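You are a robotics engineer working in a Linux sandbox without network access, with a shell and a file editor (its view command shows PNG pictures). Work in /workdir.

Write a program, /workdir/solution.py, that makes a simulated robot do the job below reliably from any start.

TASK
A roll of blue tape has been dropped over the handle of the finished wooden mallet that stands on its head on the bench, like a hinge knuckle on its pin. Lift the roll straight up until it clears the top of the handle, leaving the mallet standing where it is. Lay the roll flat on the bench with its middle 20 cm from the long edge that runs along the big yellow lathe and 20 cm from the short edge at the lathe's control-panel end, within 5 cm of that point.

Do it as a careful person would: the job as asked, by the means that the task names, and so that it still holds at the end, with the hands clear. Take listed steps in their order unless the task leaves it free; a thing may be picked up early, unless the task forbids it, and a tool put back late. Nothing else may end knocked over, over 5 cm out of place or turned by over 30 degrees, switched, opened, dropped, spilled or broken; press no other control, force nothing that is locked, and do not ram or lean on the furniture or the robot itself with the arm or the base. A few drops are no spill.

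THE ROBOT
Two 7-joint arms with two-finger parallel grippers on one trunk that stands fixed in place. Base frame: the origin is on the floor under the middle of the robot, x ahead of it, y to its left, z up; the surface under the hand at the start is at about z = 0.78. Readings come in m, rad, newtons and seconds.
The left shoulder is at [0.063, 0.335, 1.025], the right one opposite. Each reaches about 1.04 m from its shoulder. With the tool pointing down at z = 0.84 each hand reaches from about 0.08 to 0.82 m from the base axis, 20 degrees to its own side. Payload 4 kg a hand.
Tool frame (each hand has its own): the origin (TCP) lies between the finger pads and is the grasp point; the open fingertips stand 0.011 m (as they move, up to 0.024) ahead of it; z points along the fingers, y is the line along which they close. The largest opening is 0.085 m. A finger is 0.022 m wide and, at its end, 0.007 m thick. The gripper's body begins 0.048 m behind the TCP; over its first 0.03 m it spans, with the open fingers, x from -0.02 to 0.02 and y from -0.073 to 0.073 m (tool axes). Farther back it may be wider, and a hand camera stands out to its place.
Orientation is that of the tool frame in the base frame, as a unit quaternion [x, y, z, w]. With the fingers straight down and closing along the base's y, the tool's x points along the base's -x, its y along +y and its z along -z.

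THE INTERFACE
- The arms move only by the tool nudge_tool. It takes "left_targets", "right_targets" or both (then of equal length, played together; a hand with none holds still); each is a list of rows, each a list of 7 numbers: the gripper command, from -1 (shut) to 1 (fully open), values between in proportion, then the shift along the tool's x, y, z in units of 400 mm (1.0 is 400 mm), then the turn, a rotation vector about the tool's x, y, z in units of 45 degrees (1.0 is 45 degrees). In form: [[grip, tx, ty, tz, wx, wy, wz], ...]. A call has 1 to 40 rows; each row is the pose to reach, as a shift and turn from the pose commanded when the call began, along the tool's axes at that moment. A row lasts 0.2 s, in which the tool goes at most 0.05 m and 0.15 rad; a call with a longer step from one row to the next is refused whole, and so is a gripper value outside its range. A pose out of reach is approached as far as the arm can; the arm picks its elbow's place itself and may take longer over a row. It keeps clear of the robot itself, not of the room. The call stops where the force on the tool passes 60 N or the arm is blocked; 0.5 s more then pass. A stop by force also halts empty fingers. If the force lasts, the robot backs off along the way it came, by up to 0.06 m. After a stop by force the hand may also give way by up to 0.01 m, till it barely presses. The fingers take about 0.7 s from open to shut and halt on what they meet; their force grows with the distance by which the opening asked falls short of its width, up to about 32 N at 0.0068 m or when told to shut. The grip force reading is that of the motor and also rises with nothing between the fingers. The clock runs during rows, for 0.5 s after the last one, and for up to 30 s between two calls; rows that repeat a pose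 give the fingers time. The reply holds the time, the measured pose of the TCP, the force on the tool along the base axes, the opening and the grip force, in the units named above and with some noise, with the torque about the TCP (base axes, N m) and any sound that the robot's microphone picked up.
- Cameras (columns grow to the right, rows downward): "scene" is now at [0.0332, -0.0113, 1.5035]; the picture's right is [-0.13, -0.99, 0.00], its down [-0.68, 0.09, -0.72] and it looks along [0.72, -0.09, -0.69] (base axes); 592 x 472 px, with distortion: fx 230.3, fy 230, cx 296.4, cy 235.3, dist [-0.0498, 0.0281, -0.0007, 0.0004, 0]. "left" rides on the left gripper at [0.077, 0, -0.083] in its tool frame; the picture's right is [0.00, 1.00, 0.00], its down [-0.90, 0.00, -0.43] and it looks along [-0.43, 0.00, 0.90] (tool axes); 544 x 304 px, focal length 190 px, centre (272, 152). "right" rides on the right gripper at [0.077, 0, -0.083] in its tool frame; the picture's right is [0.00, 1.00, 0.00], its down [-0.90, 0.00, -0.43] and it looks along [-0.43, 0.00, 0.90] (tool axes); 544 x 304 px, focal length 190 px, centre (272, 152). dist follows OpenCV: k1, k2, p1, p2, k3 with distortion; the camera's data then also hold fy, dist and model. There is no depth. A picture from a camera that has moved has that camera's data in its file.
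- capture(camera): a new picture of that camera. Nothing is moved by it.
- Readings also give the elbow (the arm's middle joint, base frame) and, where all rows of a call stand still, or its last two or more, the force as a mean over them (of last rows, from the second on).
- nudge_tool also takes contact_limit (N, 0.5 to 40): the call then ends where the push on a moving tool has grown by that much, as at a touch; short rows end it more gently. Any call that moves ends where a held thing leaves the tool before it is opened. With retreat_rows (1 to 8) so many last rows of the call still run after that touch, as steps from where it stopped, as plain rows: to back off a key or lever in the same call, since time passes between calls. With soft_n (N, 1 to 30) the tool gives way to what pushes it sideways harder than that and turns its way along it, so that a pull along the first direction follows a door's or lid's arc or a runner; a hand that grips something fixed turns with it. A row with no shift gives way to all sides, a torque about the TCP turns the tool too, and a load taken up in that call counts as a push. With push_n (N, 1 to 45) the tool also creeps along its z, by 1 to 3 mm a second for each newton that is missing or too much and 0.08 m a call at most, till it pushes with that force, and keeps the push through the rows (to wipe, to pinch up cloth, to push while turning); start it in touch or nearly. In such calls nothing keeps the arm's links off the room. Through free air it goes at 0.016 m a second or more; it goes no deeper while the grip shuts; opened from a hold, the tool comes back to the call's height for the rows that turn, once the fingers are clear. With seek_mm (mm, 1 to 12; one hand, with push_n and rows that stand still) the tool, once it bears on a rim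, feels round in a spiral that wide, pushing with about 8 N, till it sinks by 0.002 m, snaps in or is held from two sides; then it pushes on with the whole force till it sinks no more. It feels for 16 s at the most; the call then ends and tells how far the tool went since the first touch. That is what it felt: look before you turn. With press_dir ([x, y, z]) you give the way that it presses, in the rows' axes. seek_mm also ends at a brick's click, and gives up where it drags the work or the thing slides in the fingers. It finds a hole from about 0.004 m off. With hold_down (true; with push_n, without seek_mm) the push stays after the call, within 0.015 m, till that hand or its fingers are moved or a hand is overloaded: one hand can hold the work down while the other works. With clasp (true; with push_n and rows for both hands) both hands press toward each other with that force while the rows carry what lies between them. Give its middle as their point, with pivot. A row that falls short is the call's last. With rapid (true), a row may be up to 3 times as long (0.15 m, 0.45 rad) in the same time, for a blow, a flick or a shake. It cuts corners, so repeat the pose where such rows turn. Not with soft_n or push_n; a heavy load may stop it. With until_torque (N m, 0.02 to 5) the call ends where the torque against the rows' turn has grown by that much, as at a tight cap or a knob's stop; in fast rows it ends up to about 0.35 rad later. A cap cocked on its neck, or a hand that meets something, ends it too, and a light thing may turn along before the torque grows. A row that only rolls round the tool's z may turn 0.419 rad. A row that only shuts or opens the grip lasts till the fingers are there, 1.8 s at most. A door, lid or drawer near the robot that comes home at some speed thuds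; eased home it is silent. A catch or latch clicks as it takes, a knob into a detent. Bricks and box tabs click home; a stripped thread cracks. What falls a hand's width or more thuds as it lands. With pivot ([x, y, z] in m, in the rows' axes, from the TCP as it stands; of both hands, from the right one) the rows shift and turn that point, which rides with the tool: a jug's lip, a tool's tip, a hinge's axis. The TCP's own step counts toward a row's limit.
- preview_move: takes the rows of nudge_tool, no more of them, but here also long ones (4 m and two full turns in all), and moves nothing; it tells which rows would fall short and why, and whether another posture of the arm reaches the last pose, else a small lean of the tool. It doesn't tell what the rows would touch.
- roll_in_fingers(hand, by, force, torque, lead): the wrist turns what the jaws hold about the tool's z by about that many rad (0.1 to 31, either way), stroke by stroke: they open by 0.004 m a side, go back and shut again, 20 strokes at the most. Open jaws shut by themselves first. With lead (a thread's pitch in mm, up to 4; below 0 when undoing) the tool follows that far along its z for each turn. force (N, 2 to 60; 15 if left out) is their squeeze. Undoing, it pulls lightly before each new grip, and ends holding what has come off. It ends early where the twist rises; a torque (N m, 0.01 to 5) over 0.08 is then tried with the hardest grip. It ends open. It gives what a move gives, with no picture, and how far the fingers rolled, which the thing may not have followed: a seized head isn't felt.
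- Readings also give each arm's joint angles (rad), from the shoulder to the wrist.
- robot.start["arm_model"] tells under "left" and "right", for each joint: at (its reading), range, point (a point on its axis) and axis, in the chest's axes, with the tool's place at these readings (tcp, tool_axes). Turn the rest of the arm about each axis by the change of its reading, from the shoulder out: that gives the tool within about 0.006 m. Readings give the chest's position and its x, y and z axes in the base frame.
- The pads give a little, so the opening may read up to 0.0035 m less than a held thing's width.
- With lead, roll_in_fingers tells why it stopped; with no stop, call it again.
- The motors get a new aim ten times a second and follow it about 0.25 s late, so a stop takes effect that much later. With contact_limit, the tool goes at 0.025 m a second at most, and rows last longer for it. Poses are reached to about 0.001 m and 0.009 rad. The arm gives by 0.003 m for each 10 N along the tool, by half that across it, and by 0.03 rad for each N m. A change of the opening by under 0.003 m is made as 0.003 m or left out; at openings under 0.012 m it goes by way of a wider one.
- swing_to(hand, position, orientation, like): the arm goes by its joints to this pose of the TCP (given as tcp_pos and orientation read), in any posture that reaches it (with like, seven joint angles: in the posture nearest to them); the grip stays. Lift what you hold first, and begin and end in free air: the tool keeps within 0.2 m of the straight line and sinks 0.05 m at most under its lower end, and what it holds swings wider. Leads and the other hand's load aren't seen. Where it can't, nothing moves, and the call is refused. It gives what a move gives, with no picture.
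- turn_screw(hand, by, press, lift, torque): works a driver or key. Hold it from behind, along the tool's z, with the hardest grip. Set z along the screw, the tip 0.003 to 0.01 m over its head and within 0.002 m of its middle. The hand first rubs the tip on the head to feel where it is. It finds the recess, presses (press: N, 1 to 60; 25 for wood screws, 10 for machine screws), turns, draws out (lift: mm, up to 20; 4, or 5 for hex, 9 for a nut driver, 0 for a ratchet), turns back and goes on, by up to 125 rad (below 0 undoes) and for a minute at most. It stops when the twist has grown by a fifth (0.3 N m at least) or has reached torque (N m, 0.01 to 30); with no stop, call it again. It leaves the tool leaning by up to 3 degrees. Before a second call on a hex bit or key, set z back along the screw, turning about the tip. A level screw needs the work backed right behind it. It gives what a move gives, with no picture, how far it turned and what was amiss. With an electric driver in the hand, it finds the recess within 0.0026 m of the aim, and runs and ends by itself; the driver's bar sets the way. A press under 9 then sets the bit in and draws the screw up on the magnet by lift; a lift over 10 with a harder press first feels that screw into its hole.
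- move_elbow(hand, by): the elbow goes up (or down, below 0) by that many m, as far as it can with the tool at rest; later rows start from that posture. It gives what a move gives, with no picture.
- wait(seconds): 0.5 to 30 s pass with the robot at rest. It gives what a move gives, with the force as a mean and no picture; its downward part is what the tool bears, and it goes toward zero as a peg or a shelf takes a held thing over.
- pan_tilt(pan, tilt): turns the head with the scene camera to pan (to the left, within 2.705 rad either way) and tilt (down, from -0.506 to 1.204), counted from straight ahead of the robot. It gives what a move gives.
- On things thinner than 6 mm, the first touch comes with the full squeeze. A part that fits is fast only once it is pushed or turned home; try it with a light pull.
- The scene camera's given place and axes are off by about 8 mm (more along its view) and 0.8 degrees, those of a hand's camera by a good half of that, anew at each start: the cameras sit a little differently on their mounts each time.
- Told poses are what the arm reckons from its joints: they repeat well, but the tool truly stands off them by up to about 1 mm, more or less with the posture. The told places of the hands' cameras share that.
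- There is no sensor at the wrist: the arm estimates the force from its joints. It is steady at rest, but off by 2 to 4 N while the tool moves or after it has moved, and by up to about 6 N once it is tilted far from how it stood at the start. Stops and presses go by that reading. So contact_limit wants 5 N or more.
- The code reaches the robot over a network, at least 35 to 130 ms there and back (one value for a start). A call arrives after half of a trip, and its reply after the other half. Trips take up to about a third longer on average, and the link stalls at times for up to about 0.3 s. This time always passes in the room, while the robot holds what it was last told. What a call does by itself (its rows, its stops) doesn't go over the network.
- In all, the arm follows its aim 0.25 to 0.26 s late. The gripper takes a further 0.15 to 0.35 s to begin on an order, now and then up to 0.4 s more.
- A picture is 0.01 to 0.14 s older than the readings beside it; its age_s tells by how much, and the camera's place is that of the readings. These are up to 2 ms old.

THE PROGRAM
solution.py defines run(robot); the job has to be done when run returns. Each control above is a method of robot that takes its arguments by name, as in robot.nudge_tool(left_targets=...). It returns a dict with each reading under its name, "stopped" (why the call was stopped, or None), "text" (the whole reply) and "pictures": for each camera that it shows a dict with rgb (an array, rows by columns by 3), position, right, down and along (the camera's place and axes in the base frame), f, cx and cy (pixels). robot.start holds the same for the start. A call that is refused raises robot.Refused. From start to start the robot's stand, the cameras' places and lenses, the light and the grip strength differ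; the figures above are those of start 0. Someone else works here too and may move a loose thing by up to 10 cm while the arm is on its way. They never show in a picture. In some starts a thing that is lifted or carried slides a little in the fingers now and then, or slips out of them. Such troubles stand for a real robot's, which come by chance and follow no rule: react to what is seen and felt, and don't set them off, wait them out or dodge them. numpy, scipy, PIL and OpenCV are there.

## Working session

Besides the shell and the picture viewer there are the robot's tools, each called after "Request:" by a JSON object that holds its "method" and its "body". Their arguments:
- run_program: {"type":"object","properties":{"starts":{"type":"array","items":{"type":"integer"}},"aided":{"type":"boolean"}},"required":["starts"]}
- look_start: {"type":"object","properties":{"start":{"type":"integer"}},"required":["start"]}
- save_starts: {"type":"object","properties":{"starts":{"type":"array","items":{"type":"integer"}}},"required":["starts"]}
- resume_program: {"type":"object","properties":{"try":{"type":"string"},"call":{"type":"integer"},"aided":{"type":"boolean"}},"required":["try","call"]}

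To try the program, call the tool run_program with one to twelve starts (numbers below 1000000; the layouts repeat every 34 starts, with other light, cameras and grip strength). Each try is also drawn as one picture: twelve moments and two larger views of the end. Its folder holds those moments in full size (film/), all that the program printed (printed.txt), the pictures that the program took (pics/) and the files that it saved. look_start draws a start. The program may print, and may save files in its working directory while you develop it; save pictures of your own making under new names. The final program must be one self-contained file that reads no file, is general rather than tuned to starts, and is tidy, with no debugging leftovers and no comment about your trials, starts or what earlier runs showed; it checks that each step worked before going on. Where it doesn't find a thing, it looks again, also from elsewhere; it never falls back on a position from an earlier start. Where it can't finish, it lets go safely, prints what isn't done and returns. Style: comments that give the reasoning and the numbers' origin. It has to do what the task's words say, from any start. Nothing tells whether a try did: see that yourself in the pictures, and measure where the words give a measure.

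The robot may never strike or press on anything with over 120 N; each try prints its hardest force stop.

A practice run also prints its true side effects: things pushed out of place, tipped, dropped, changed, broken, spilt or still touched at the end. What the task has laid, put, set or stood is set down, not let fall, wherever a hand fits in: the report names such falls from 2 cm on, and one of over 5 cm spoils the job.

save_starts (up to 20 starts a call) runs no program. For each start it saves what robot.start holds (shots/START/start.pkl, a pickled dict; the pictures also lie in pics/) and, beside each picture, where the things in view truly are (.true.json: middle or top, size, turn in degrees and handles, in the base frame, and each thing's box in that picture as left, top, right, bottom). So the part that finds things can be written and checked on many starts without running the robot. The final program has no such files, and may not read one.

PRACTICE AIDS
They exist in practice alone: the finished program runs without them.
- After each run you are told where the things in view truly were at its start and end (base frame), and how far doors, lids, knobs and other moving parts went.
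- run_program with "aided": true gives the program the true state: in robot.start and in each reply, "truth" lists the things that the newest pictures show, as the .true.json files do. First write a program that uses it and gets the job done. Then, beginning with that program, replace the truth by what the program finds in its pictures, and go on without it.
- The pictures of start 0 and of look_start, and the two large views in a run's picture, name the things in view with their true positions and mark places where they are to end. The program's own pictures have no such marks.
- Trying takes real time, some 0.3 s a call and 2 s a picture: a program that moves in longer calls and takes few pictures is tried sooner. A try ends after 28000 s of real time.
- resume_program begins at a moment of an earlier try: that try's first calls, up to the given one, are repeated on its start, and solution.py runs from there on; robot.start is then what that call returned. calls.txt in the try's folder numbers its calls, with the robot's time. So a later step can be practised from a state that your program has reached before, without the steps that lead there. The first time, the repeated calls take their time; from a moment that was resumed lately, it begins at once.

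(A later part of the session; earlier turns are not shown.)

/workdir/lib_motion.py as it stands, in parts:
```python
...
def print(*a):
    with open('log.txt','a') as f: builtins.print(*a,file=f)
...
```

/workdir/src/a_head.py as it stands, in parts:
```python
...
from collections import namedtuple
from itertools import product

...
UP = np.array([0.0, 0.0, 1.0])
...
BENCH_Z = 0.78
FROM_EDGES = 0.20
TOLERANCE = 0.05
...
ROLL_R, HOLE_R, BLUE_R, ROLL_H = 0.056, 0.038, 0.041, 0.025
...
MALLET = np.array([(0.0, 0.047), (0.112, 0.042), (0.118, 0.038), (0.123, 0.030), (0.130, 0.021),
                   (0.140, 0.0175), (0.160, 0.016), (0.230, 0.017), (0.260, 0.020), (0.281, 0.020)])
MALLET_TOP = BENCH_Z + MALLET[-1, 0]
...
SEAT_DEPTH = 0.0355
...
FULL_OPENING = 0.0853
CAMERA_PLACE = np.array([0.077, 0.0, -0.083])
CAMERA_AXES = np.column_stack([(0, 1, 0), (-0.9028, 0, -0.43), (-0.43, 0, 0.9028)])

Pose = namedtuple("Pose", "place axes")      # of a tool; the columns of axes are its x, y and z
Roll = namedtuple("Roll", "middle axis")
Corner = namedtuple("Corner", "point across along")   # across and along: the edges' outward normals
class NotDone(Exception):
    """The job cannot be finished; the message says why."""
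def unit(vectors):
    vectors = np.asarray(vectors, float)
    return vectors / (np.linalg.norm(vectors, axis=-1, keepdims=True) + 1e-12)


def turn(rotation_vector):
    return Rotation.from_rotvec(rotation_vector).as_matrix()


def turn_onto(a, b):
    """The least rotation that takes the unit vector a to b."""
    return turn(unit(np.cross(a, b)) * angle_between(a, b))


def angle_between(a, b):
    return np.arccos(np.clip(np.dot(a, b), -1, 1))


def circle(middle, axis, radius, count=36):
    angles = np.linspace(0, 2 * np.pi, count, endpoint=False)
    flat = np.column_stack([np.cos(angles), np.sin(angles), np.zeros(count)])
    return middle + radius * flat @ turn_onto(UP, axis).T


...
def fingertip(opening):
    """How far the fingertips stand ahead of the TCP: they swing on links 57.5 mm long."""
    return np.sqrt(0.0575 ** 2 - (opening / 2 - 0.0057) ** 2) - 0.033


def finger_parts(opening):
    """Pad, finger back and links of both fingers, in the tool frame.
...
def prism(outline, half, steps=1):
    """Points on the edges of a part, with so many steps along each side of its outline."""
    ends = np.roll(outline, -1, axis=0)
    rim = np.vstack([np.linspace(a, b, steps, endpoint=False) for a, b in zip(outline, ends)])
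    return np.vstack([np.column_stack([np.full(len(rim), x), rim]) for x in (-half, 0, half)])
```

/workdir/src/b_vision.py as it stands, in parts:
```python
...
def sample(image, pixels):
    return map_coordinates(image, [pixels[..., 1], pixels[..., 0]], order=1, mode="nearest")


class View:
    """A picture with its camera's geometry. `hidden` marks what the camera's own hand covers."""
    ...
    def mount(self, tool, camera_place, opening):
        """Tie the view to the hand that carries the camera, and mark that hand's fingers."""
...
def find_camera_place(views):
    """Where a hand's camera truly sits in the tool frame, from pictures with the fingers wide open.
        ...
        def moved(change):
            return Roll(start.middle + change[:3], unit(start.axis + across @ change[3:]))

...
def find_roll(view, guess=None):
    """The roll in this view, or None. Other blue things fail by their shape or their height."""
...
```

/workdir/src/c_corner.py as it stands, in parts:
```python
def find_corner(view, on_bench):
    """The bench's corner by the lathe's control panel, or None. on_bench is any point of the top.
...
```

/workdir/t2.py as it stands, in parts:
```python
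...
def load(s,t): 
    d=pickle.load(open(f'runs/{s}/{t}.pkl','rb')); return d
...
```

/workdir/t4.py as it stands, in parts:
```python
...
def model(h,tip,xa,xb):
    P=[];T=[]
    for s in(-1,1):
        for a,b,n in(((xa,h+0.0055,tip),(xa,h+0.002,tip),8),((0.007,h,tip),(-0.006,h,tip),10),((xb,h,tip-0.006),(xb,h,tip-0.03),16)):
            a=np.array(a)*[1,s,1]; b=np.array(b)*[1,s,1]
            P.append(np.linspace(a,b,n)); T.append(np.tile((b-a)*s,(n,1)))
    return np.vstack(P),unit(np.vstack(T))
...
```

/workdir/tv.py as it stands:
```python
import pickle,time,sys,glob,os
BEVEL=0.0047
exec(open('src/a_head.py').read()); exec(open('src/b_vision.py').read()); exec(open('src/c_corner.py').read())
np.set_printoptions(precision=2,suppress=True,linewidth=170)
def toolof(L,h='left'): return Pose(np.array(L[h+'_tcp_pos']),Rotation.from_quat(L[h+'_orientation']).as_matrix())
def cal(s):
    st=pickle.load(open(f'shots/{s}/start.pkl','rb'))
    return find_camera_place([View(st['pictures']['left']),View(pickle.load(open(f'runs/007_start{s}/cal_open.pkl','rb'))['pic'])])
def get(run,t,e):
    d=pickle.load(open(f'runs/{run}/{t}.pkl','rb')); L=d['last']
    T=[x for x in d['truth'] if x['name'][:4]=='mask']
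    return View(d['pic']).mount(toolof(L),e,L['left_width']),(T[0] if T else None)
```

```bash
cd /workdir; python - <<'E'
import json
T={}
for s in (0,):
  for h in('scene','left','right'):
    j=json.load(open(f'shots/{s}/pics/000_{h}.true.json')); j=j if isinstance(j,list) else j.get('things',j)
    T.update({x['name']:x for x in j})
for k,x in T.items(): print(k,x.get('centre',x.get('top')),x['size'],x.get('foot_top_z'))
E
cat > src/d_plan.py <<'E'


# -------------------------------------------------------------------------------------- planning

def mallet_distances():
    """Distance to the mallet in mm, tabled by height above the bench and radius, both in mm."""
    outside = np.ones((700, 400), np.uint8)
    outline = np.vstack([MALLET[:, ::-1], (0, MALLET[-1, 0]), (0, 0)])
    cv2.fillPoly(outside, [np.round(outline * 1000).astype(np.int32)], 0)
    return cv2.distanceTransform(outside, cv2.DIST_L2, cv2.DIST_MASK_PRECISE)


MALLET_DISTANCES = mallet_distances()


def roll_points(roll):
    """Points on the roll's four rims."""
    return np.vstack([circle(roll.middle + roll.axis * rise, roll.axis, radius, 24)
                      for rise in (-ROLL_H / 2, ROLL_H / 2) for radius in (HOLE_R, ROLL_R)])


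def gaps_to_roll(points, roll):
    height = (points - roll.middle) @ roll.axis
    radius = np.linalg.norm(points - roll.middle - np.outer(height, roll.axis), axis=1)
    beyond = np.array([abs(radius - (ROLL_R + HOLE_R) / 2) - (ROLL_R - HOLE_R) / 2, abs(height) - ROLL_H / 2])
    return np.linalg.norm(np.maximum(beyond, 0), axis=0) + np.minimum(beyond.max(0), 0)


def in_tool_frame(roll, tool):
    return Roll((roll.middle - tool.place) @ tool.axes, roll.axis @ tool.axes)


def in_base_frame(held, tool):
    return Roll(tool.place + tool.axes @ held.middle, tool.axes @ held.axis)


def shifted(tool, by):
    return Pose(tool.place + by, tool.axes)


@lru_cache(maxsize=None)
def hand_shape(opening):
    """The hand as balls in the tool frame, rows of x, y, z and radius: fingers, body and cameras."""
    fingers = np.vstack([prism(outline, half, 4) for outline, half in finger_parts(opening)])
    body = [(0, 0, z, 0.048) for z in np.linspace(-0.1, -WRIST_TO_TCP, 8)]
    cameras = [(0.08, 0, -0.095, 0.028)] + [(0.055, y, -0.15, 0.03) for y in (-0.03, 0, 0.03)]
    return np.vstack([np.column_stack([fingers, np.zeros(len(fingers))]), body, cameras])


class Reach:
    """What one arm can do, reckoned with its elbow up."""

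    def __init__(self, shoulder):
        self.shoulder = np.array(shoulder)

    def wrist(self, tool):
        return tool.place - WRIST_TO_TCP * tool.axes[:, 2]

    def span(self, tool):
        return np.linalg.norm(self.wrist(tool) - self.shoulder)

    def elbow(self, tool):
        way, span = unit(self.wrist(tool) - self.shoulder), self.span(tool)
        along = min((span ** 2 + UPPER_ARM ** 2 - FOREARM ** 2) / (2 * span), UPPER_ARM)
        return self.shoulder + along * way + np.sqrt(UPPER_ARM ** 2 - along ** 2) * unit(UP - way * way[2])

    def bearing_and_twist(self, tool):
        """The arm's compass bearing, and the hand's turn from having its camera on the far side."""
        way = self.wrist(tool) - self.shoulder
        bearing = np.arctan2(way[1], way[0])
        camera = turn_onto(tool.axes[:, 2], -UP) @ tool.axes[:, 0]
        return bearing, (np.arctan2(camera[1], camera[0]) - bearing + np.pi) % (2 * np.pi) - np.pi

    def reaches(self, tool):
        """A little inside the arm's limits: 0.735 m stretched, wrist bend 2.04 and twist 3.05 rad."""
        bend = angle_between(unit(self.wrist(tool) - self.elbow(tool)), tool.axes[:, 2])
        return 0.3 < self.span(tool) < 0.72 and bend < 1.98 and abs(self.bearing_and_twist(tool)[1]) < 2.85

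    def line(self, start, end, step=0.04):
        """Poses for the rows from start to end. The hand twists the way that misses its end stop."""
        headings = [sum(self.bearing_and_twist(tool)) for tool in (start, end)]
        swing = angle_between(start.axes[:, 2], end.axes[:, 2]) + abs(headings[1] - headings[0])
        # 0.04 m and 0.12 rad a row are a fifth under what a row may do.
        count = int(np.ceil(max(np.linalg.norm(end.place - start.place) / step, swing / 0.12, 1)))
        poses = []
        for share in np.arange(1, count + 1) / count:
            heading = headings[0] + share * (headings[1] - headings[0])
            cos, sin = np.cos(heading), np.sin(heading)
            pointing = unit(start.axes[:, 2] + share * (end.axes[:, 2] - start.axes[:, 2]))
            axes = turn_onto(-UP, pointing) @ np.array([[cos, sin, 0], [sin, -cos, 0], [0, 0, -1]])
            poses.append(Pose(start.place + share * (end.place - start.place), axes))
        return poses


class Room:
    """What the arms have to keep clear of: the bench, the lathe, the mallet and a loose roll."""

    def __init__(self, corner, mallet):
        self.corner, self.mallet = corner, mallet

    def gaps(self, points):
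        height = points[:, 2] - BENCH_Z
        radius = np.linalg.norm(points[:, :2] - self.mallet[:2], axis=1)
        to_mallet = sample(MALLET_DISTANCES, np.column_stack([radius, height]) * 1000) / 1000
        # The lathe begins right behind the bench's edge and stands up to 0.45 m above it.
        to_lathe = np.maximum((self.corner.point - points) @ self.corner.across, height - 0.45)
        return np.minimum(height, np.minimum(to_mallet, to_lathe))

    def clearance(self, reach, tool, opening, held=None, loose=None):
        """The least gap round the hand, the forearm and what the hand holds."""
        shape = hand_shape(round(opening, 3))
        balls = [np.column_stack([tool.place + shape[:, :3] @ tool.axes.T, shape[:, 3]]),
                 np.column_stack([np.linspace(reach.wrist(tool), reach.elbow(tool), 8), np.full(8, 0.055)])]
        if held:
            balls.append(np.pad(roll_points(in_base_frame(held, tool)), ((0, 0), (0, 1))))
        balls = np.vstack(balls)
        gaps = self.gaps(balls[:, :3])
        if loose:
            gaps = np.minimum(gaps, gaps_to_roll(balls[:, :3], loose))
        # The arm and the hand's body are known less exactly than the fingers: 0.01 m more for them.
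        return (gaps - np.where(balls[:, 3] > 0, balls[:, 3] + 0.01, 0)).min()

    def route(self, reach, start, end, opening, held=None, loose=None):
        """The shortest way found that keeps 0.02 m clear (or as clear as its ends are), or None."""
        def clearance(tool):
            return self.clearance(reach, tool, opening, held, loose)

        needed = min(0.02, clearance(start) - 0.002, clearance(end) - 0.002)
        way = end.place - start.place
        aside = unit(np.cross(UP, way))
        over = max(start.place[2], end.place[2], MALLET_TOP + 0.09)
        detours = [[]]
        for share, off, height, axes in product((0, 0.3, 0.5, 0.7, 1), np.arange(-0.24, 0.25, 0.06),
                                                {start.place[2], end.place[2], over}, (start.axes, end.axes)):
            detours.append([Pose(np.append((start.place + share * way + off * aside)[:2], height), axes)])
        for back in (0, 0.15, 0.3):     # up, across and down, nearer to the shoulder if need be
            detours.append([Pose(np.append((tool.place + back * (reach.shoulder - tool.place))[:2], over),
                                 tool.axes) for tool in (start, end)])

        def length(vias):
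            places = np.array([tool.place for tool in [start] + vias + [end]])
            return np.linalg.norm(np.diff(places, axis=0), axis=1).sum()

        for vias in sorted(detours, key=length):
            if all(reach.reaches(tool) and clearance(tool) >= needed for tool in vias):
                stops = [start] + vias + [end]
                poses = [tool for a, b in zip(stops, stops[1:]) for tool in reach.line(a, b)]
                if all(clearance(tool) >= needed and reach.reaches(tool) for tool in poses):
                    return poses
        return None


def is_on_mallet(roll):
    """On the shoulder the roll's middle is 0.13 m above the bench; on its rim only 0.056 m."""
    return roll.middle[2] > BENCH_Z + 0.09


def seat(roll):
    """Where the mallet stands that this roll sits on."""
    return roll.middle - SEAT_DEPTH * roll.axis


class WallGrip:
    """A grip on the roll's wall.

    side: from the roll's middle toward the gripped spot. tip: how far the hand leans away from the
    roll's axis, which keeps the knuckles off the handle; the roll tips as much when the jaws shut.
    lean: how far it leans along the wall, which lengthens the arm's reach with the roll level.
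    depth: how far the inner pad goes into the hole. flipped: which of the fingers is the inner one.
    """

    def __init__(self, roll, side, tip, lean, depth, flipped):
        self.choice = (side, tip, lean, depth, flipped)
        side = unit(side - roll.axis * (side @ roll.axis))
        tangent = np.cross(side, roll.axis) * (1 if lean >= 0 else -1)
        lean = abs(lean)
        self.outward = side * np.cos(tip) - roll.axis * np.sin(tip)
        self.inward = -side * np.sin(tip) - roll.axis * np.cos(tip)     # the way in
        pointing = self.inward * np.cos(lean) + tangent * np.sin(lean)
        upper = tangent * np.cos(lean) - self.inward * np.sin(lean)
        # Play on the wall's inner and outer side: beside the handle there is little room for it.
        inner_play, outer_play = (0.002, 0.005) if is_on_mallet(roll) else (0.007, 0.007)
        # A flat pad 0.022 m wide stands 0.002 m off the hollow wall.
        self.opening = (ROLL_R - HOLE_R + 0.002) / np.cos(tip) + depth * np.tan(tip) + inner_play + outer_play
        mouth = (roll.middle + roll.axis * ROLL_H / 2 + side * (HOLE_R - 0.002)
                 + self.outward * (self.opening / 2 - inner_play))
        # The deepest corner of the pad is set so that the pad's part in the hole is centred.
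        off_centre = (depth * np.tan(lean) - min(depth / np.tan(lean + 1e-6), 0.022 / np.cos(lean))) / 2
        deepest = mouth + depth * self.inward + off_centre * tangent
        x_axis = -upper if flipped else upper
        self.tool = Pose(deepest + 0.011 * upper - fingertip(self.opening) * pointing,
                         np.column_stack([x_axis, np.cross(pointing, x_axis), pointing]))
        self.held = in_tool_frame(Roll(mouth - self.outward * (ROLL_R + HOLE_R) / 2 + self.inward * ROLL_H / 2,
                                       -self.inward), self.tool)

    def backed_off(self, by):
        return shifted(self.tool, -by * self.inward)


def lifting_line(room, tool, held):
    """Where to begin and end the lift, so that roll and inner finger pass evenly round the handle."""
    shape = hand_shape(0.02)
    points = np.vstack([roll_points(in_base_frame(held, tool)),
                        tool.place + shape[shape[:, 3] == 0, :3] @ tool.axes.T])
    shifts = np.mgrid[-0.02:0.021:0.002, -0.02:0.021:0.002].reshape(2, -1).T
    room_left = np.linalg.norm(points[:, :2] + shifts[:, None] - room.mallet[:2], axis=-1).min(1)
    shift = shifts[np.argmax(room_left - 0.2 * np.linalg.norm(shifts, axis=1))]
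    # At the end the lowest point is 0.03 m over the handle's top.
    return (shifted(tool, np.append(shift, 0.02)),
            shifted(tool, np.append(shift, MALLET_TOP + 0.03 - points[:, 2].min())))


def layings(room, reach, tool, held, spot):
    """Tool poses that lay the held roll at the spot, best first: level, and with the least turning."""
    roll = in_base_frame(held, tool)
    level = turn_onto(roll.axis * np.sign(roll.axis[2]), UP) @ tool.axes
    options = []
    # At the end of the arm's reach the roll may touch down with its far side a little raised.
    for raised, spin in product(np.radians([0, 4, 8]), np.radians(np.arange(-180, 180, 10))):
        axes = turn(spin * UP) @ level
        axes = turn(raised * unit(np.cross(axes @ held.middle, UP))) @ axes
        middle = np.append(spot[:2], BENCH_Z + ROLL_H / 2 * np.cos(raised) + ROLL_R * np.sin(raised))
        pose = Pose(middle - axes @ held.middle, axes)
        stretch = max(reach.span(pose) - 0.68, 0)
        options.append((15 * raised + abs(spin) + 15 * stretch, pose))
    for _, pose in sorted(options, key=lambda option: option[0]):
        above = shifted(pose, CARRY_HEIGHT * UP)
        if reach.reaches(pose) and reach.reaches(above) and room.clearance(reach, above, 0.04, held) > 0.025:
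            yield pose


def wall_grips(room, reach, roll, goal):
    """The grips that this arm can take on the roll without touching anything, best first."""
    options = []
    for side, tip, lean, flipped in product(circle(np.zeros(3), roll.axis, 1, 24), np.radians([0, 8, 16, 22, 33]),
                                            np.radians([-20, 0, 20]), (False, True)):
        tool = WallGrip(roll, side, tip, lean, 0.016, flipped).tool
        slant, twist = angle_between(tool.axes[:, 2], -UP), reach.bearing_and_twist(tool)[1]
        # A hand that leans toward the shoulder needs the least turning to reach the goal.
        toward = unit((reach.shoulder - goal)[:2]) @ unit((reach.wrist(tool) - roll.middle)[:2])
        cost = 4 * tip + 2 * max(slant - 0.55, 0) + 0.15 * abs(twist) - 0.4 * toward + 0.5 * (lean == 0)
        if slant < 1.1 and abs(twist) < 2.4:
            # Depth counts most: it is what keeps a roll that slides a little in the fingers.
            options += [(cost - 200 * depth, (side, tip, lean, depth, flipped))
                        for depth in (0.022, 0.019, 0.016, 0.013)]
    least = 0.002 if is_on_mallet(roll) else 0.0025
    for _, choice in sorted(options, key=lambda option: option[0]):
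        grip = WallGrip(roll, *choice)
        way_in = [grip.backed_off(by) for by in (0, 0.02, LOOK_BACK)]
        if all(room.clearance(reach, tool, grip.opening) > least and reach.reaches(tool) for tool in way_in):
            if not is_on_mallet(roll) or reach.reaches(lifting_line(room, grip.tool, grip.held)[1]):
                yield grip
E
python - <<'E'
s=open('/workdir/src/a_head.py').read()
s=s.replace("from itertools import product","from functools import lru_cache\nfrom itertools import product")
s=s.replace('''Pose = namedtuple''','''# The shoulders' places from the description, and the links' lengths from the arm model.
SHOULDERS = {"left": (0.063, 0.335, 1.025), "right": (0.063, -0.335, 1.025)}
UPPER_ARM, FOREARM, WRIST_TO_TCP = 0.42, 0.315, 0.31

# The roll is carried this high: over the tools that lie on the bench, but not far to fall.
CARRY_HEIGHT = 0.045
# From this far before a grip the hand's camera has most of the roll in sight.
LOOK_BACK = 0.07

Pose = namedtuple''',1)
open('/workdir/src/a_head.py','w').write(s)
E
sed -i "s#exec(open('src/c_corner.py').read())#exec(open('src/c_corner.py').read()); exec(open('src/d_plan.py').read())#" tv.py
cat > t8.py <<'E'
from tv import *
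from itertools import islice
reach=Reach(SHOULDERS['left'])
for m in((0.53,-0.07),(0.58,-0.07),(0.58,-0.02),(0.53,-0.02)):
    c=np.array([*m,0.9105]); roll=Roll(c,UP); goal=c+[0.22,0.045,-0.13]
    room=Room(Corner(goal+[.2,.2,0],np.array([1.,0,0]),np.array([0,1.,0])),c)
    t0=time.time(); G=list(islice(wall_grips(room,reach,roll,goal),3)); t1=time.time()
    for g in G: print(m,np.degrees(np.arctan2(g.choice[0][1],g.choice[0][0])).round(),np.degrees(g.choice[1:3]),g.choice[3:],round(g.opening,4),round(room.clearance(reach,g.tool,g.opening),4),np.degrees(reach.bearing_and_twist(g.tool)))
    g=G[0]; a,b=lifting_line(room,g.tool,g.held); print(' lift',(b.place-g.tool.place)*1e3,reach.span(b))
    t2=time.time(); p=next(layings(room,reach,b,g.held,goal)); t3=time.time()
    r=room.route(reach,b,shifted(p,CARRY_HEIGHT*UP),0.02,g.held)
    print(' lay',p.place,reach.span(p),in_base_frame(g.held,p).axis,np.degrees(reach.bearing_and_twist(p)),room.clearance(reach,shifted(p,0.1*UP),0.04,g.held),len(r),t1-t0,t3-t2,time.time()-t3)
    print(np.array([in_base_frame(g.held,q).middle-c for q in r]).T)
for tip in(12,16,19,22,25):
    print(tip,[[round(1e3*room.clearance(reach,(g:=WallGrip(roll,np.array([-1.,0,0]),np.radians(tip),np.radians(l),d,False)).tool,g.opening),1) for d in(.013,.016,.019)] for l in(0,-20,-30)])
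E
python t8.py
```

```text
masking tape [0.53, -0.07, 0.91] [0.112, 0.112, 0.025] [0.898, 0.923]
turning bench [0.71, -0.445, 0.78] [1.2, 0.44] None
finished carving mallet [0.53, -0.07, 0.92] [0.094, 0.094, 0.281] [0.78, 1.061]
(0.53, -0.07) -150.0 [ 22. -20.] (0.013, False) 0.0338 0.003 [-55.36  -8.56]
(0.53, -0.07) -165.0 [ 22. -20.] (0.013, False) 0.0338 0.003 [-50.42 -28.51]
(0.53, -0.07) -135.0 [ 22. -20.] (0.013, False) 0.0338 0.003 [-58.39   9.47]
 lift [ -4.     4.   200.14] 0.5987410508067231
 lay [ 0.71 -0.04  0.82] 0.6606665454545616 [0. 0. 1.] [-25.84 -34.16] 0.083819180727005 12 2.1980042457580566 0.026176929473876953 0.19657158851623535
[[ 0.02  0.05  0.08  0.1   0.12  0.13  0.15  0.16  0.18  0.19  0.21  0.22]
 [ 0.01  0.01  0.02  0.02  0.03  0.03  0.03  0.03  0.04  0.04  0.04  0.04]
 [ 0.21  0.2   0.2   0.19  0.16  0.13  0.09  0.06  0.03 -0.01 -0.04 -0.07]]
(0.58, -0.07) -150.0 [ 22. -20.] (0.013, False) 0.0338 0.003 [-50.67 -13.25]
(0.58, -0.07) -165.0 [ 22. -20.] (0.013, False) 0.0338 0.003 [-45.74 -33.19]
(0.58, -0.07) -135.0 [ 22. -20.] (0.013, False) 0.0338 0.003 [-53.91   4.99]
 lift [ -4.     4.   200.14] 0.6224630039791378
 lay [ 0.76 -0.04  0.82] 0.7056616572164712 [0. 0. 1.] [-24.06 -35.94] 0.083819180727005 12 2.099893569946289 0.02431178092956543 0.4189479351043701
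[[ 0.02  0.04  0.07  0.09  0.11  0.12  0.14  0.16  0.17  0.19  0.2   0.22]
 [ 0.02  0.04  0.06  0.08  0.08  0.07  0.07  0.06  0.06  0.05  0.05  0.04]
 [ 0.21  0.2   0.2   0.19  0.16  0.13  0.09  0.06  0.03 -0.01 -0.04 -0.07]]
(0.58, -0.02) -150.0 [ 22. -20.] (0.013, False) 0.0338 0.003 [-46.77 -17.16]
(0.58, -0.02) -135.0 [ 22. -20.] (0.013, False) 0.0338 0.003 [-50.58   1.65]
(0.58, -0.02) -165.0 [ 22. -20.] (0.013, False) 0.0338 0.003 [-41.17 -37.76]
 lift [ -4.     4.   200.14] 0.5928429358207334
 lay [0.76 0.01 0.82] 0.6869477536289138 [0. 0. 1.] [-20.22 -39.78] 0.083819180727005 12 2.39041805267334 0.018313169479370117 0.20152616500854492
[[ 0.02  0.05  0.08  0.1   0.12  0.13  0.15  0.16  0.18  0.19  0.21  0.22]
 [ 0.01  0.01  0.02  0.02  0.03  0.03  0.03  0.03  0.04  0.04  0.04  0.04]
 [ 0.21  0.2   0.2   0.19  0.16  0.13  0.09  0.06  0.03 -0.01 -0.04 -0.07]]
(0.53, -0.02) -150.0 [ 22. -20.] (0.013, False) 0.0338 0.003 [-51.6  -12.33]
(0.53, -0.02) -135.0 [ 22. -20.] (0.013, False) 0.0338 0.003 [-55.23   6.31]
(0.53, -0.02) -165.0 [ 22. -20.] (0.013, False) 0.0338 0.003 [-45.87 -33.06]
 lift [ -4.     4.   200.14] 0.5678850245876823
 lay [0.71 0.01 0.82] 0.6406396225907188 [0. 0. 1.] [-21.78 -38.22] 0.083819180727005 12 2.1458656787872314 0.031184911727905273 0.20093512535095215
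[[ 0.02  0.05  0.08  0.1   0.12  0.13  0.15  0.16  0.18  0.19  0.21  0.22]
 [ 0.01  0.01  0.02  0.02  0.03  0.03  0.03  0.03  0.04  0.04  0.04  0.04]
 [ 0.21  0.2   0.2   0.19  0.16  0.13  0.09  0.06  0.03 -0.01 -0.04 -0.07]]
12 [[np.float64(-5.6), np.float64(-5.5), np.float64(-5.7)], [np.float64(0.0), np.float64(0.0), np.float64(0.0)], [np.float64(0.0), np.float64(0.0), np.float64(0.0)]]
16 [[np.float64(0.0), np.float64(0.0), np.float64(0.0)], [np.float64(0.0), np.float64(0.0), np.float64(0.0)], [np.float64(1.5), np.float64(1.4), np.float64(0.0)]]
19 [[np.float64(0.0), np.float64(0.0), np.float64(0.0)], [np.float64(0.0), np.float64(0.0), np.float64(0.0)], [np.float64(3.1), np.float64(1.9), np.float64(0.0)]]
22 [[np.float64(0.0), np.float64(0.0), np.float64(0.0)], [np.float64(3.0), np.float64(1.6), np.float64(0.0)], [np.float64(3.2), np.float64(1.9), np.float64(0.0)]]
25 [[np.float64(1.5), np.float64(0.0), np.float64(0.0)], [np.float64(3.6), np.float64(1.4), np.float64(0.0)], [np.float64(3.3), np.float64(1.8), np.float64(0.0)]]
```

```bash
cd /workdir; python - <<'E'
s=open('src/d_plan.py').read()
s=s.replace("for depth in (0.022, 0.019, 0.016, 0.013)]","for depth in (0.022, 0.018, 0.015, 0.012)]").replace("least = 0.002 if is_on_mallet(roll) else 0.0025","least = 0.0015 if is_on_mallet(roll) else 0.0025")
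s=s.replace('''        self.opening = (ROLL_R - HOLE_R + 0.002) / np.cos(tip) + depth * np.tan(tip) + inner_play + outer_play
''','''        self.snug = (ROLL_R - HOLE_R + 0.002) / np.cos(tip) + depth * np.tan(tip)
        self.opening = self.snug + inner_play + outer_play
        # As the roll tips, its lower rim swings inward; giving way by this spares the mallet the push.
        self.give = self.outward * ROLL_H / 2 * np.sin(tip)
''')
s+='''

def vantages(reach, target):
    """Tool poses from which the hand's camera looks down at the target, the steepest first."""
    ahead = unit((target - reach.shoulder) * (1, 1, 0))
    for back, height in product(np.arange(0.05, 0.6, 0.05), (0.46, 0.42)):
        eye = np.append((target - back * ahead)[:2], BENCH_Z + height)
        along, right = unit(target - eye), np.cross(ahead, UP)
        axes = np.column_stack([right, np.cross(along, right), along]) @ CAMERA_AXES.T
        tool = Pose(eye - axes @ CAMERA_PLACE, axes)
        if reach.reaches(tool):
            yield tool
'''
open('src/d_plan.py','w').write(s)
s=open('src/a_head.py').read()
s=s.replace("from itertools import product","from itertools import islice, product")
s=s.replace("CAMERA_AXES = np.column_stack([(0, 1, 0), (-0.9028, 0, -0.43), (-0.43, 0, 0.9028)])","CAMERA_AXES = np.column_stack([(0, 1, 0), (-0.90283, 0, -0.43), (-0.43, 0, 0.90283)])")
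open('src/a_head.py','w').write(s)
E
cat > src/e_act.py <<'E'


# ---------------------------------------------------------------------------------------- acting

class Arm:
    """One arm with its hand and camera."""

    def __init__(self, robot, name):
        self.robot, self.name = robot, name
        self.reach = Reach(SHOULDERS[name])
        self.camera_place = None        # until it has been measured
        self.read(robot.start)
        self.asked = self.opening
        self.first_view = View(robot.start["pictures"][name]).mount(self.tool, CAMERA_PLACE, self.opening)

    def read(self, reply):
        self.tool = Pose(np.array(reply[self.name + "_tcp_pos"], float),
                         Rotation.from_quat(reply[self.name + "_orientation"]).as_matrix())
        self.opening = reply[self.name + "_width"]

    def follow(self, poses, opening=None, **options):
        """Go through the poses, a row each. True if nothing stopped the hand and it has arrived."""
        if opening is not None:
            self.asked = opening
        grip = float(np.clip(2 * self.asked / FULL_OPENING - 1, -1, 1))
        # With 24 rows a call, no row is turned by half a circle from the call's start.
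        for first in range(0, len(poses), 24):
            here = self.tool
            rows = [[grip] + ((pose.place - here.place) @ here.axes / 0.4).tolist()
                    + (Rotation.from_matrix(here.axes.T @ pose.axes).as_rotvec() / (np.pi / 4)).tolist()
                    for pose in poses[first:first + 24]]
            try:
                reply = self.robot.nudge_tool(**{self.name + "_targets": rows}, **options)
            except self.robot.Refused:
                return False
            self.read(reply)
            if reply["stopped"]:
                return False
        # A pose out of reach is missed without a stop.
        return (np.linalg.norm(self.tool.place - poses[-1].place) < 0.008
                and Rotation.from_matrix(self.tool.axes.T @ poses[-1].axes).magnitude() < 0.06)

    def move(self, tool, step=0.04, opening=None, **options):
        return self.follow(self.reach.line(self.tool, tool, step), opening, **options)

    def set_opening(self, opening):
        self.follow([self.tool], opening)

    def holds_roll(self):
        """Shut on the 0.018 m wall the jaws read up to 0.0035 m less, or more if it sits askew."""
        return self.asked == 0 and 0.012 < self.opening < 0.028

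    def wait(self, seconds):
        self.read(self.robot.wait(seconds=seconds))

    def look(self):
        view = View(self.robot.capture(camera=self.name)["pictures"][self.name])
        return view.mount(self.tool, CAMERA_PLACE if self.camera_place is None else self.camera_place, self.opening)

    def parked(self):
        """A pose beside the trunk, hand down, out of the other arm's way and the head's sight."""
        ahead = unit([1, np.sign(self.reach.shoulder[1]) * 0.4, 0])
        return Pose(self.reach.shoulder + 0.3 * ahead + 0.15 * UP, np.column_stack([ahead, np.cross(-UP, ahead), -UP]))


class Job:
    def __init__(self, robot):
        self.robot = robot
        self.left, self.right = Arm(robot, "left"), Arm(robot, "right")
        self.arm = self.right           # the arm that is not parked
        self.room = None
        self.goal = None

    # -- getting about

    def travel(self, tool, opening, held=None, loose=None):
        """Move the working hand along a clear way. True if it has arrived."""
        route = self.room.route(self.arm.reach, self.arm.tool, tool, max(opening, self.arm.opening), held, loose)
        return route is not None and self.arm.follow(route, opening)

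    def use(self, arm):
        if arm is not self.arm:
            if not self.travel(self.arm.parked(), self.arm.asked):
                raise NotDone(f"the {self.arm.name} arm could not be moved out of the way")
            self.arm = arm

    def watch(self, target):
        """A view of the target from the working hand, with its fingers wide open; or None."""
        for tool in islice(vantages(self.arm.reach, target), 4):
            if self.travel(tool, FULL_OPENING):
                return self.arm.look()
        return None

    def head_views(self):
        for pan in (0.0, -0.6, 0.5):
            self.robot.pan_tilt(pan=pan, tilt=0.8)
            yield View(self.robot.capture(camera="scene")["pictures"]["scene"])

    # -- looking

    def first_views(self):
        yield self.left.first_view
        yield self.right.first_view
        yield View(self.robot.start["pictures"]["scene"])
        yield from self.head_views()
        # The hands start high and near the trunk, where they can be drawn aside without a plan.
        for arm in (self.left, self.right):
            arm.move(arm.parked())
        yield from self.head_views()

    def calibrate(self, targets):
        """Look at the targets in turn until the working hand's camera has been measured."""
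        views = [self.arm.first_view]
        for target in targets:
            views += filter(None, [self.watch(target)])
            if len(views) >= 3:
                place, contrast = find_camera_place(views)
                # Pads before the bench give about 0.4; an outline that fits nothing, under 0.15.
                if contrast > 0.22:
                    self.arm.camera_place = place
                    return
        raise NotDone(f"the {self.arm.name} hand's camera does not show its fingers well enough to guide them")

    def set_corner(self, corner):
        self.room.corner = corner
        self.goal = corner.point - FROM_EDGES * (corner.across + corner.along)

    def survey(self):
        """Find the mallet and the place for the roll: roughly at first, then from nearby."""
        roll = corner = None
        views = []
        for view in self.first_views():
            views.append(view)
            roll = roll or find_roll(view)
            if roll:
                corner = next(filter(None, (find_corner(seen, roll.middle) for seen in views)), None)
            if corner:
                break
        else:
            raise NotDone("the bench's corner was not found" if roll else "the roll was not found")
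        self.room = Room(corner, seat(roll))
        self.set_corner(corner)
        # The place is at the bench's left end, so the left arm works and the right one makes room.
        self.use(self.left)
        around = list(circle(self.goal, UP, 0.12, 4))
        self.calibrate([roll.middle, self.goal] + around)
        for target in [None] + around:
            view = self.arm.look() if target is None else self.watch(target)
            near = view and find_corner(view, self.goal)
            # From afar the corner is good to about 0.05 m; the near look has to agree with that.
            if near and np.linalg.norm(near.point - corner.point) < 0.08:
                self.set_corner(near)
                return
        raise NotDone("the bench's corner was not seen again from nearby")

    def search_views(self):
        yield self.arm.look()
        corner = self.room.corner
        for arm, from_end in ((self.left, 0.2), (self.left, 0.45), (self.right, 0.7), (self.right, 1.0)):
            self.use(arm)
            for from_lathe in (0.2, 0.5):
                yield self.watch(corner.point - from_end * corner.along - from_lathe * corner.across)
            yield from self.head_views()

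    def locate(self):
        """Where the roll is now, seen from nearby if the working hand can get there."""
        for view in filter(None, self.search_views()):
            roll = find_roll(view)
            if roll and np.linalg.norm(roll.middle - view.eye) > 0.4:
                view = self.watch(roll.middle)
                roll = (view and find_roll(view)) or roll
            if roll:
                if is_on_mallet(roll):
                    self.room.mallet = seat(roll)
                return roll
        raise NotDone("the roll is nowhere to be seen on the bench")

    # -- handling

    def approach(self, roll):
        """Bring a hand to where it looks at the roll before the best grip that it can get to."""
        for arm in (self.left, self.right):
            for grip in islice(wall_grips(self.room, arm.reach, roll, self.goal), 5):
                self.use(arm)
                if arm.camera_place is None:
                    self.calibrate([roll.middle] + list(circle(roll.middle, UP, 0.15, 4)))
                if self.travel(grip.backed_off(LOOK_BACK), grip.opening, loose=roll):
                    return grip
        raise NotDone("the roll lies where neither hand can take it")

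    def take(self, roll):
        """Grip the roll's wall. Gives the roll's pose in the hand, or None if it has to be tried anew."""
        grip = self.approach(roll)
        arm, on_mallet = self.arm, is_on_mallet(roll)
        # Someone may move the roll meanwhile, so look again and again while closing in, until a look
        # from 0.025 m changes the aim by less than the inner finger's play.
        for closing_in in range(5):
            seen = find_roll(arm.look(), roll)
            if (not seen or np.linalg.norm(seen.middle - roll.middle) > 0.025
                    or abs(seen.axis @ roll.axis) < np.cos(np.radians(15))):
                return None
            roll = Roll(seen.middle, seen.axis * np.sign(seen.axis @ roll.axis))
            if on_mallet:
                self.room.mallet = seat(roll)
            grip = WallGrip(roll, *grip.choice)
            if closing_in and np.linalg.norm(grip.backed_off(0.025).place - arm.tool.place) < 0.002:
                break
            arm.move(grip.backed_off(0.025), 0.015)
        # 8 N is well over the force reading's error and tells of a finger that has met the roll's face.
        arm.move(grip.tool, 0.005, contact_limit=8)
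        seen = find_roll(arm.look(), roll)
        if (np.linalg.norm(arm.tool.place - grip.tool.place) < 0.004
                and seen and np.linalg.norm(seen.middle - roll.middle) < 0.006):
            self.shut(grip)
            if arm.holds_roll():
                return grip.held
            arm.set_opening(grip.opening)
        arm.move(grip.backed_off(LOOK_BACK), 0.01)
        return None

    def shut(self, grip):
        arm = self.arm
        arm.set_opening(grip.snug)
        arm.follow([shifted(arm.tool, grip.give)] * 3, 0)

    def check_hold(self, held):
        """The roll's present pose in the hand, for it may have slid; None if it is gone."""
        arm = self.arm
        if not arm.holds_roll():
            return None
        seen = find_roll(arm.look(), in_base_frame(held, arm.tool))
        if seen and np.linalg.norm(seen.middle - arm.tool.place) < ROLL_R + 0.02:
            return in_tool_frame(seen, arm.tool)
        return held

    def lift_off(self, held):
        """Lift the roll straight up until it is seen to clear the handle."""
        arm = self.arm
        low, high = lifting_line(self.room, arm.tool, held)
        arm.follow(arm.reach.line(arm.tool, low, 0.01) + arm.reach.line(low, high, 0.03))
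        for _ in range(3):
            held = self.check_hold(held)
            if held is None:
                return None
            over = roll_points(in_base_frame(held, arm.tool))[:, 2].min() - MALLET_TOP
            if over > 0.018:
                return held
            arm.move(shifted(arm.tool, (0.03 - over) * UP), 0.03)
        raise NotDone("the roll could not be lifted clear of the handle")

    def lift_from_bench(self, held):
        self.arm.move(shifted(self.arm.tool, CARRY_HEIGHT * UP), 0.015)
        return self.check_hold(held)

    def lay(self, held):
        """Carry the roll to its place and set it down. False if it has slipped out on the way."""
        arm, corner = self.arm, self.room.corner
        # An arm that cannot get to the goal leaves the roll for the other, in front of the mallet.
        for spot in (self.goal, self.room.mallet - 0.14 * corner.across + 0.05 * corner.along):
            for pose in islice(layings(self.room, arm.reach, arm.tool, held, spot), 4):
                arrived = self.travel(shifted(pose, CARRY_HEIGHT * UP), 0, held)
                held = self.check_hold(held)
                if held is None:
                    return False
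                if arrived:
                    return self.set_down(held, next(layings(self.room, arm.reach, arm.tool, held, spot), pose))
        raise NotDone("there is no clear way to carry the roll to its place")

    def set_down(self, held, pose):
        """Lower the roll until the bench bears it, and let go."""
        arm = self.arm
        arm.move(shifted(pose, 0.015 * UP), 0.015)
        if arm.holds_roll():
            arm.move(shifted(pose, -0.005 * UP), 0.004, contact_limit=6)
        if not arm.holds_roll():
            return False
        self.release()
        return True

    def release(self):
        """Open a little, to keep off what lies nearby, and draw the finger out of the hole."""
        arm = self.arm
        arm.set_opening(0.034)
        clear = shifted(arm.tool, 0.04 * UP)
        arm.follow(arm.reach.line(arm.tool, clear, 0.01))

    def bring(self, roll):
        """One go at taking the roll to its place. True if the hand has set it down."""
        held = self.take(roll)
        if held is None:
            return False
        held = self.lift_off(held) if is_on_mallet(roll) else self.lift_from_bench(held)
        laid = held is not None and self.lay(held)
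        if not laid:
            print("The roll slipped from the fingers; looking for it.")
        return laid

    def lies_in_place(self, roll):
        """Flat on the bench and within the tolerance, less 0.015 m for the cameras' error."""
        return (np.linalg.norm((roll.middle - self.goal)[:2]) < TOLERANCE - 0.015
                and angle_between(roll.axis, UP) < np.radians(8)
                and roll.middle[2] < BENCH_Z + ROLL_H / 2 + 0.012)

    def work(self):
        self.survey()
        laid = False
        for _ in range(ROUNDS):
            roll = self.locate()
            # A roll that has merely fallen to its place is picked up and laid down all the same.
            if laid and self.lies_in_place(roll):
                return
            laid = self.bring(roll)
            self.watch(self.arm.tool.place)
            self.arm.wait(2)
        raise NotDone("the roll did not come to lie at its place")

    def let_go(self):
        pass


def run(robot):
    job = Job(robot)
    try:
        job.work()
        print("The roll lies flat at its place.")
    except NotDone as reason:
        job.let_go()
        print(f"Not done: {reason}.")
E
python - <<'E'
s=open('/workdir/src/a_head.py').read()
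s=s.replace("LOOK_BACK = 0.07\n","LOOK_BACK = 0.07\n# So many goes leave room for several slips and for a roll that has been moved.\nROUNDS = 12\n")
open('/workdir/src/a_head.py','w').write(s)
E
cat > debug.py <<'E'


# ======== debug wrapper (not part of the final program)
import pickle, builtins, time as _time
_LOG=open('log.txt','w')
def log(*a): builtins.print(*a,file=_LOG,flush=True)
np.set_printoptions(precision=4,suppress=True,linewidth=200)
_S={'t':0,'n':0,'truth':{}}
def _short(v):
    if isinstance(v,Roll): return 'Roll(%s tilt %.1f)'%(v.middle,np.degrees(angle_between(v.axis,UP)))
    if isinstance(v,Pose): return 'Pose(%s z%s)'%(v.place,v.axes[:,2].round(2))
    if isinstance(v,WallGrip): return 'Grip(side %.0f tip %.0f lean %.0f d %.3f flip %d)'%(np.degrees(np.arctan2(v.choice[0][1],v.choice[0][0])),*np.degrees(v.choice[1:3]),*v.choice[3:])
    if isinstance(v,View): return 'View'
    if isinstance(v,Corner): return 'Corner(%s %.1f)'%(v.point,np.degrees(v.across[1]))
    return str(v)
def _wrap(cls,name):
    f=getattr(cls,name)
    def g(self,*a,**k):
        r=f(self,*a,**k); extra=''
        if name=='check_hold' and r is not None:
            n=r.axis*np.sign(-r.axis[2]); tipc=np.array([0,0,fingertip(self.arm.opening)])
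            extra='depth(mid tip) %.1f mm, misalign %.1f deg, w %.4f'%(1e3*(ROLL_H/2-(tipc-r.middle)@n),np.degrees(np.arcsin(n[1])),self.arm.opening)
        log('%6.1f'%_S['t'],name,'->',_short(r) if name not in('check_hold','take','lift_off','lift_from_bench') else r is not None,extra); return r
    setattr(cls,name,g)
for _n in('locate','approach','take','lift_off','lift_from_bench','lay','check_hold','lies_in_place','survey'): _wrap(Job,_n)
def _wrapf(name):
    f=globals()[name]
    def g(*a,**k):
        t0=_time.time(); r=f(*a,**k); extra=''
        if name=='find_roll':
            T=_S['truth'].get('mask')
            if T and r: extra='err %s true tilt %s'%(((r.middle-T['centre'])*1e3).round(1),T['tilt'])
            if _S['truth'].get('fini'): extra+=' mallet %s'%_S['truth']['fini']['centre']
        log('%6.1f'%_S['t'],'   ',name,'#%d'%_S['n'],_short(r),extra,'%.2fs'%(_time.time()-t0)); return r
    g.__dict__.update(f.__dict__); globals()[name]=g
for _n in('find_roll','find_corner','find_camera_place'): _wrapf(_n)
_look=Arm.look
def _look2(self):
    v=_look(self); pickle.dump(dict(v=v.__dict__,tool=tuple(self.tool),opening=self.opening,truth=_S['truth']),open('v%02d.pkl'%_S['n'],'wb')); return v
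Arm.look=_look2
class _Robot:
    def __init__(s,r): s.r=r; s.start=r.start; s.Refused=r.Refused
    def __getattr__(s,n):
        f=getattr(s.r,n)
        def g(**k):
            try: r=f(**k)
            except s.r.Refused as e: log('REFUSED',n,e); raise
            _S['t']=r.get('time_s',_S['t'])
            if n=='capture': _S['n']+=1; _S['truth']={x['name'][:4]:x for x in r.get('truth') or []}
            if n=='nudge_tool':
                h='left' if 'left_targets' in k else 'right'
                log('%6.1f'%_S['t'],'      move',h,len(k[h+'_targets']),r[h+'_tcp_pos'],'w',r[h+'_width'],'F',r[h+'_wrist_force'],'j',np.round(r[h+'_joint angles'],1),(r['stopped'] or '')[:60])
            return r
        return g
_follow=Arm.follow
def _follow2(self,poses,*a,**k):
    r=_follow(self,poses,*a,**k)
    if not r: log('          short by',self.tool.place-poses[-1].place,round(Rotation.from_matrix(self.tool.axes.T@poses[-1].axes).magnitude(),3))
    return r
Arm.follow=_follow2
_run=run
def run(robot):
    if 'hook' in globals(): hook(robot)
    _run(_Robot(robot))
E
cat > build.sh <<'E'
#!/bin/sh
# build.sh [extra files...]
cd /workdir; cat src/a_*.py src/b_*.py src/c_*.py src/d_*.py src/e_*.py "$@" > solution.py; python -m py_compile solution.py
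E
chmod +x build.sh; ./build.sh debug.py; wc -l solution.py
```

```text
1019 solution.py
```

Request:
{"method": "run_program", "body": {"starts": [1,3], "aided": true}}

```text
start 1: the program ran to its end; ended at 46 s after 31 calls; force stops 0; side effects: none; picture: runs/010_start1/film.png
truly, at the start (base frame, m): masking tape middle [0.58, -0.07, 0.91], turned -90.0 degrees; turning bench top [0.76, -0.445, 0.78], turned -90.0 degrees; finished carving mallet middle [0.58, -0.07, 0.92], turned -90.0 degrees
truly, at the end (base frame, m): masking tape middle [0.797, -0.021, 0.792], turned -92.0 degrees; turning bench top [0.76, -0.445, 0.78], turned -90.0 degrees; finished carving mallet middle [0.58, -0.07, 0.92], turned -90.0 degrees; tool rest lock lever middle [1.034, -0.1, 0.981], turned to 0.0 degrees (shut 0.0, open 90.0); tool rest middle [1.106, -0.097, 1.098], turned to 0.0 degrees (shut -25.0, open 25.0); tool rest post middle [1.093, -0.1, 0.993], slid to -0.0 (shut -0.024, open 0.025); stop button middle [1.084, 0.232, 1.085], slid to -0.0 (shut 0.0, open 0.004); banjo lock lever middle [1.023, -0.19, 0.895], turned to -0.0 degrees (shut 0.0, open 50.0)
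truly, parts that move: tool rest lock lever turns from 0 (shut) to 90 (open) degrees: 0 at the start, 0 to 0 on the way, 0 at the end; tool rest turns from -25 (shut) to 25 (open) degrees: 0 at the start, 0 to 0 on the way, 0 at the end; tool rest post slides from -24 (shut) to 25 (open) mm: -0 at the start, -0 to -0 on the way, -0 at the end; banjo lock lever turns from 0 (shut) to 50 (open) degrees: -0 at the start, -0 to -0 on the way, -0 at the end; caliper leg turns from 0 (shut) to 45 (open) degrees: 0 at the start, 0 to 0 on the way, 0 at the end; left bench drawer slides from 0 (shut) to 340 (open) mm: 0 at the start, 0 to 0 on the way, 0 at the end; tool rest banjo slides from -30 (shut) to 70 (open) mm: -0 at the start, -0 to -0 on the way, 0 at the end; belt cover hand nut turns from 0 (shut) to 360 (open) degrees: 0 at the start, 0 to 0 on the way, 0 at the end
The roll lies flat at its place.

start 3: the program ran to its end; ended at 85 s after 66 calls; force stops 0; side effects: masking tape tipped; picture: runs/010_start3/film.png
truly, at the start (base frame, m): masking tape middle [0.58, -0.02, 0.91], turned -90.0 degrees; turning bench top [0.76, -0.395, 0.78], turned -90.0 degrees; finished carving mallet middle [0.58, -0.02, 0.92], turned -90.0 degrees
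truly, at the end (base frame, m): masking tape middle [0.796, 0.029, 0.792], turned 97.0 degrees; turning bench top [0.76, -0.395, 0.78], turned -90.0 degrees; finished carving mallet middle [0.58, -0.02, 0.92], turned -90.0 degrees; tool rest lock lever middle [1.034, -0.05, 0.981], turned to 0.0 degrees (shut 0.0, open 90.0); tool rest middle [1.106, -0.047, 1.098], turned to 0.0 degrees (shut -25.0, open 25.0); tool rest post middle [1.093, -0.05, 0.993], slid to -0.0 (shut -0.024, open 0.025); stop button middle [1.084, 0.282, 1.085], slid to -0.0 (shut 0.0, open 0.004); banjo lock lever middle [1.023, -0.14, 0.895], turned to -0.0 degrees (shut 0.0, open 50.0)
truly, parts that move: tool rest lock lever turns from 0 (shut) to 90 (open) degrees: 0 at the start, 0 to 0 on the way, 0 at the end; tool rest turns from -25 (shut) to 25 (open) degrees: 0 at the start, 0 to 0 on the way, 0 at the end; tool rest post slides from -24 (shut) to 25 (open) mm: -0 at the start, -0 to -0 on the way, -0 at the end; banjo lock lever turns from 0 (shut) to 50 (open) degrees: -0 at the start, -0 to -0 on the way, -0 at the end; belt cover hand nut turns from 0 (shut) to 360 (open) degrees: 0 at the start, 0 to 0 on the way, 0 at the end; caliper leg turns from 0 (shut) to 45 (open) degrees: 0 at the start, 0 to 0 on the way, 0 at the end; left bench drawer slides from 0 (shut) to 340 (open) mm: 0 at the start, 0 to 0 on the way, 0 at the end; tool rest banjo slides from -30 (shut) to 70 (open) mm: -0 at the start, -0 to -0 on the way, -0 at the end
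The roll slipped from the fingers; looking for it.
The roll lies flat at its place.
```

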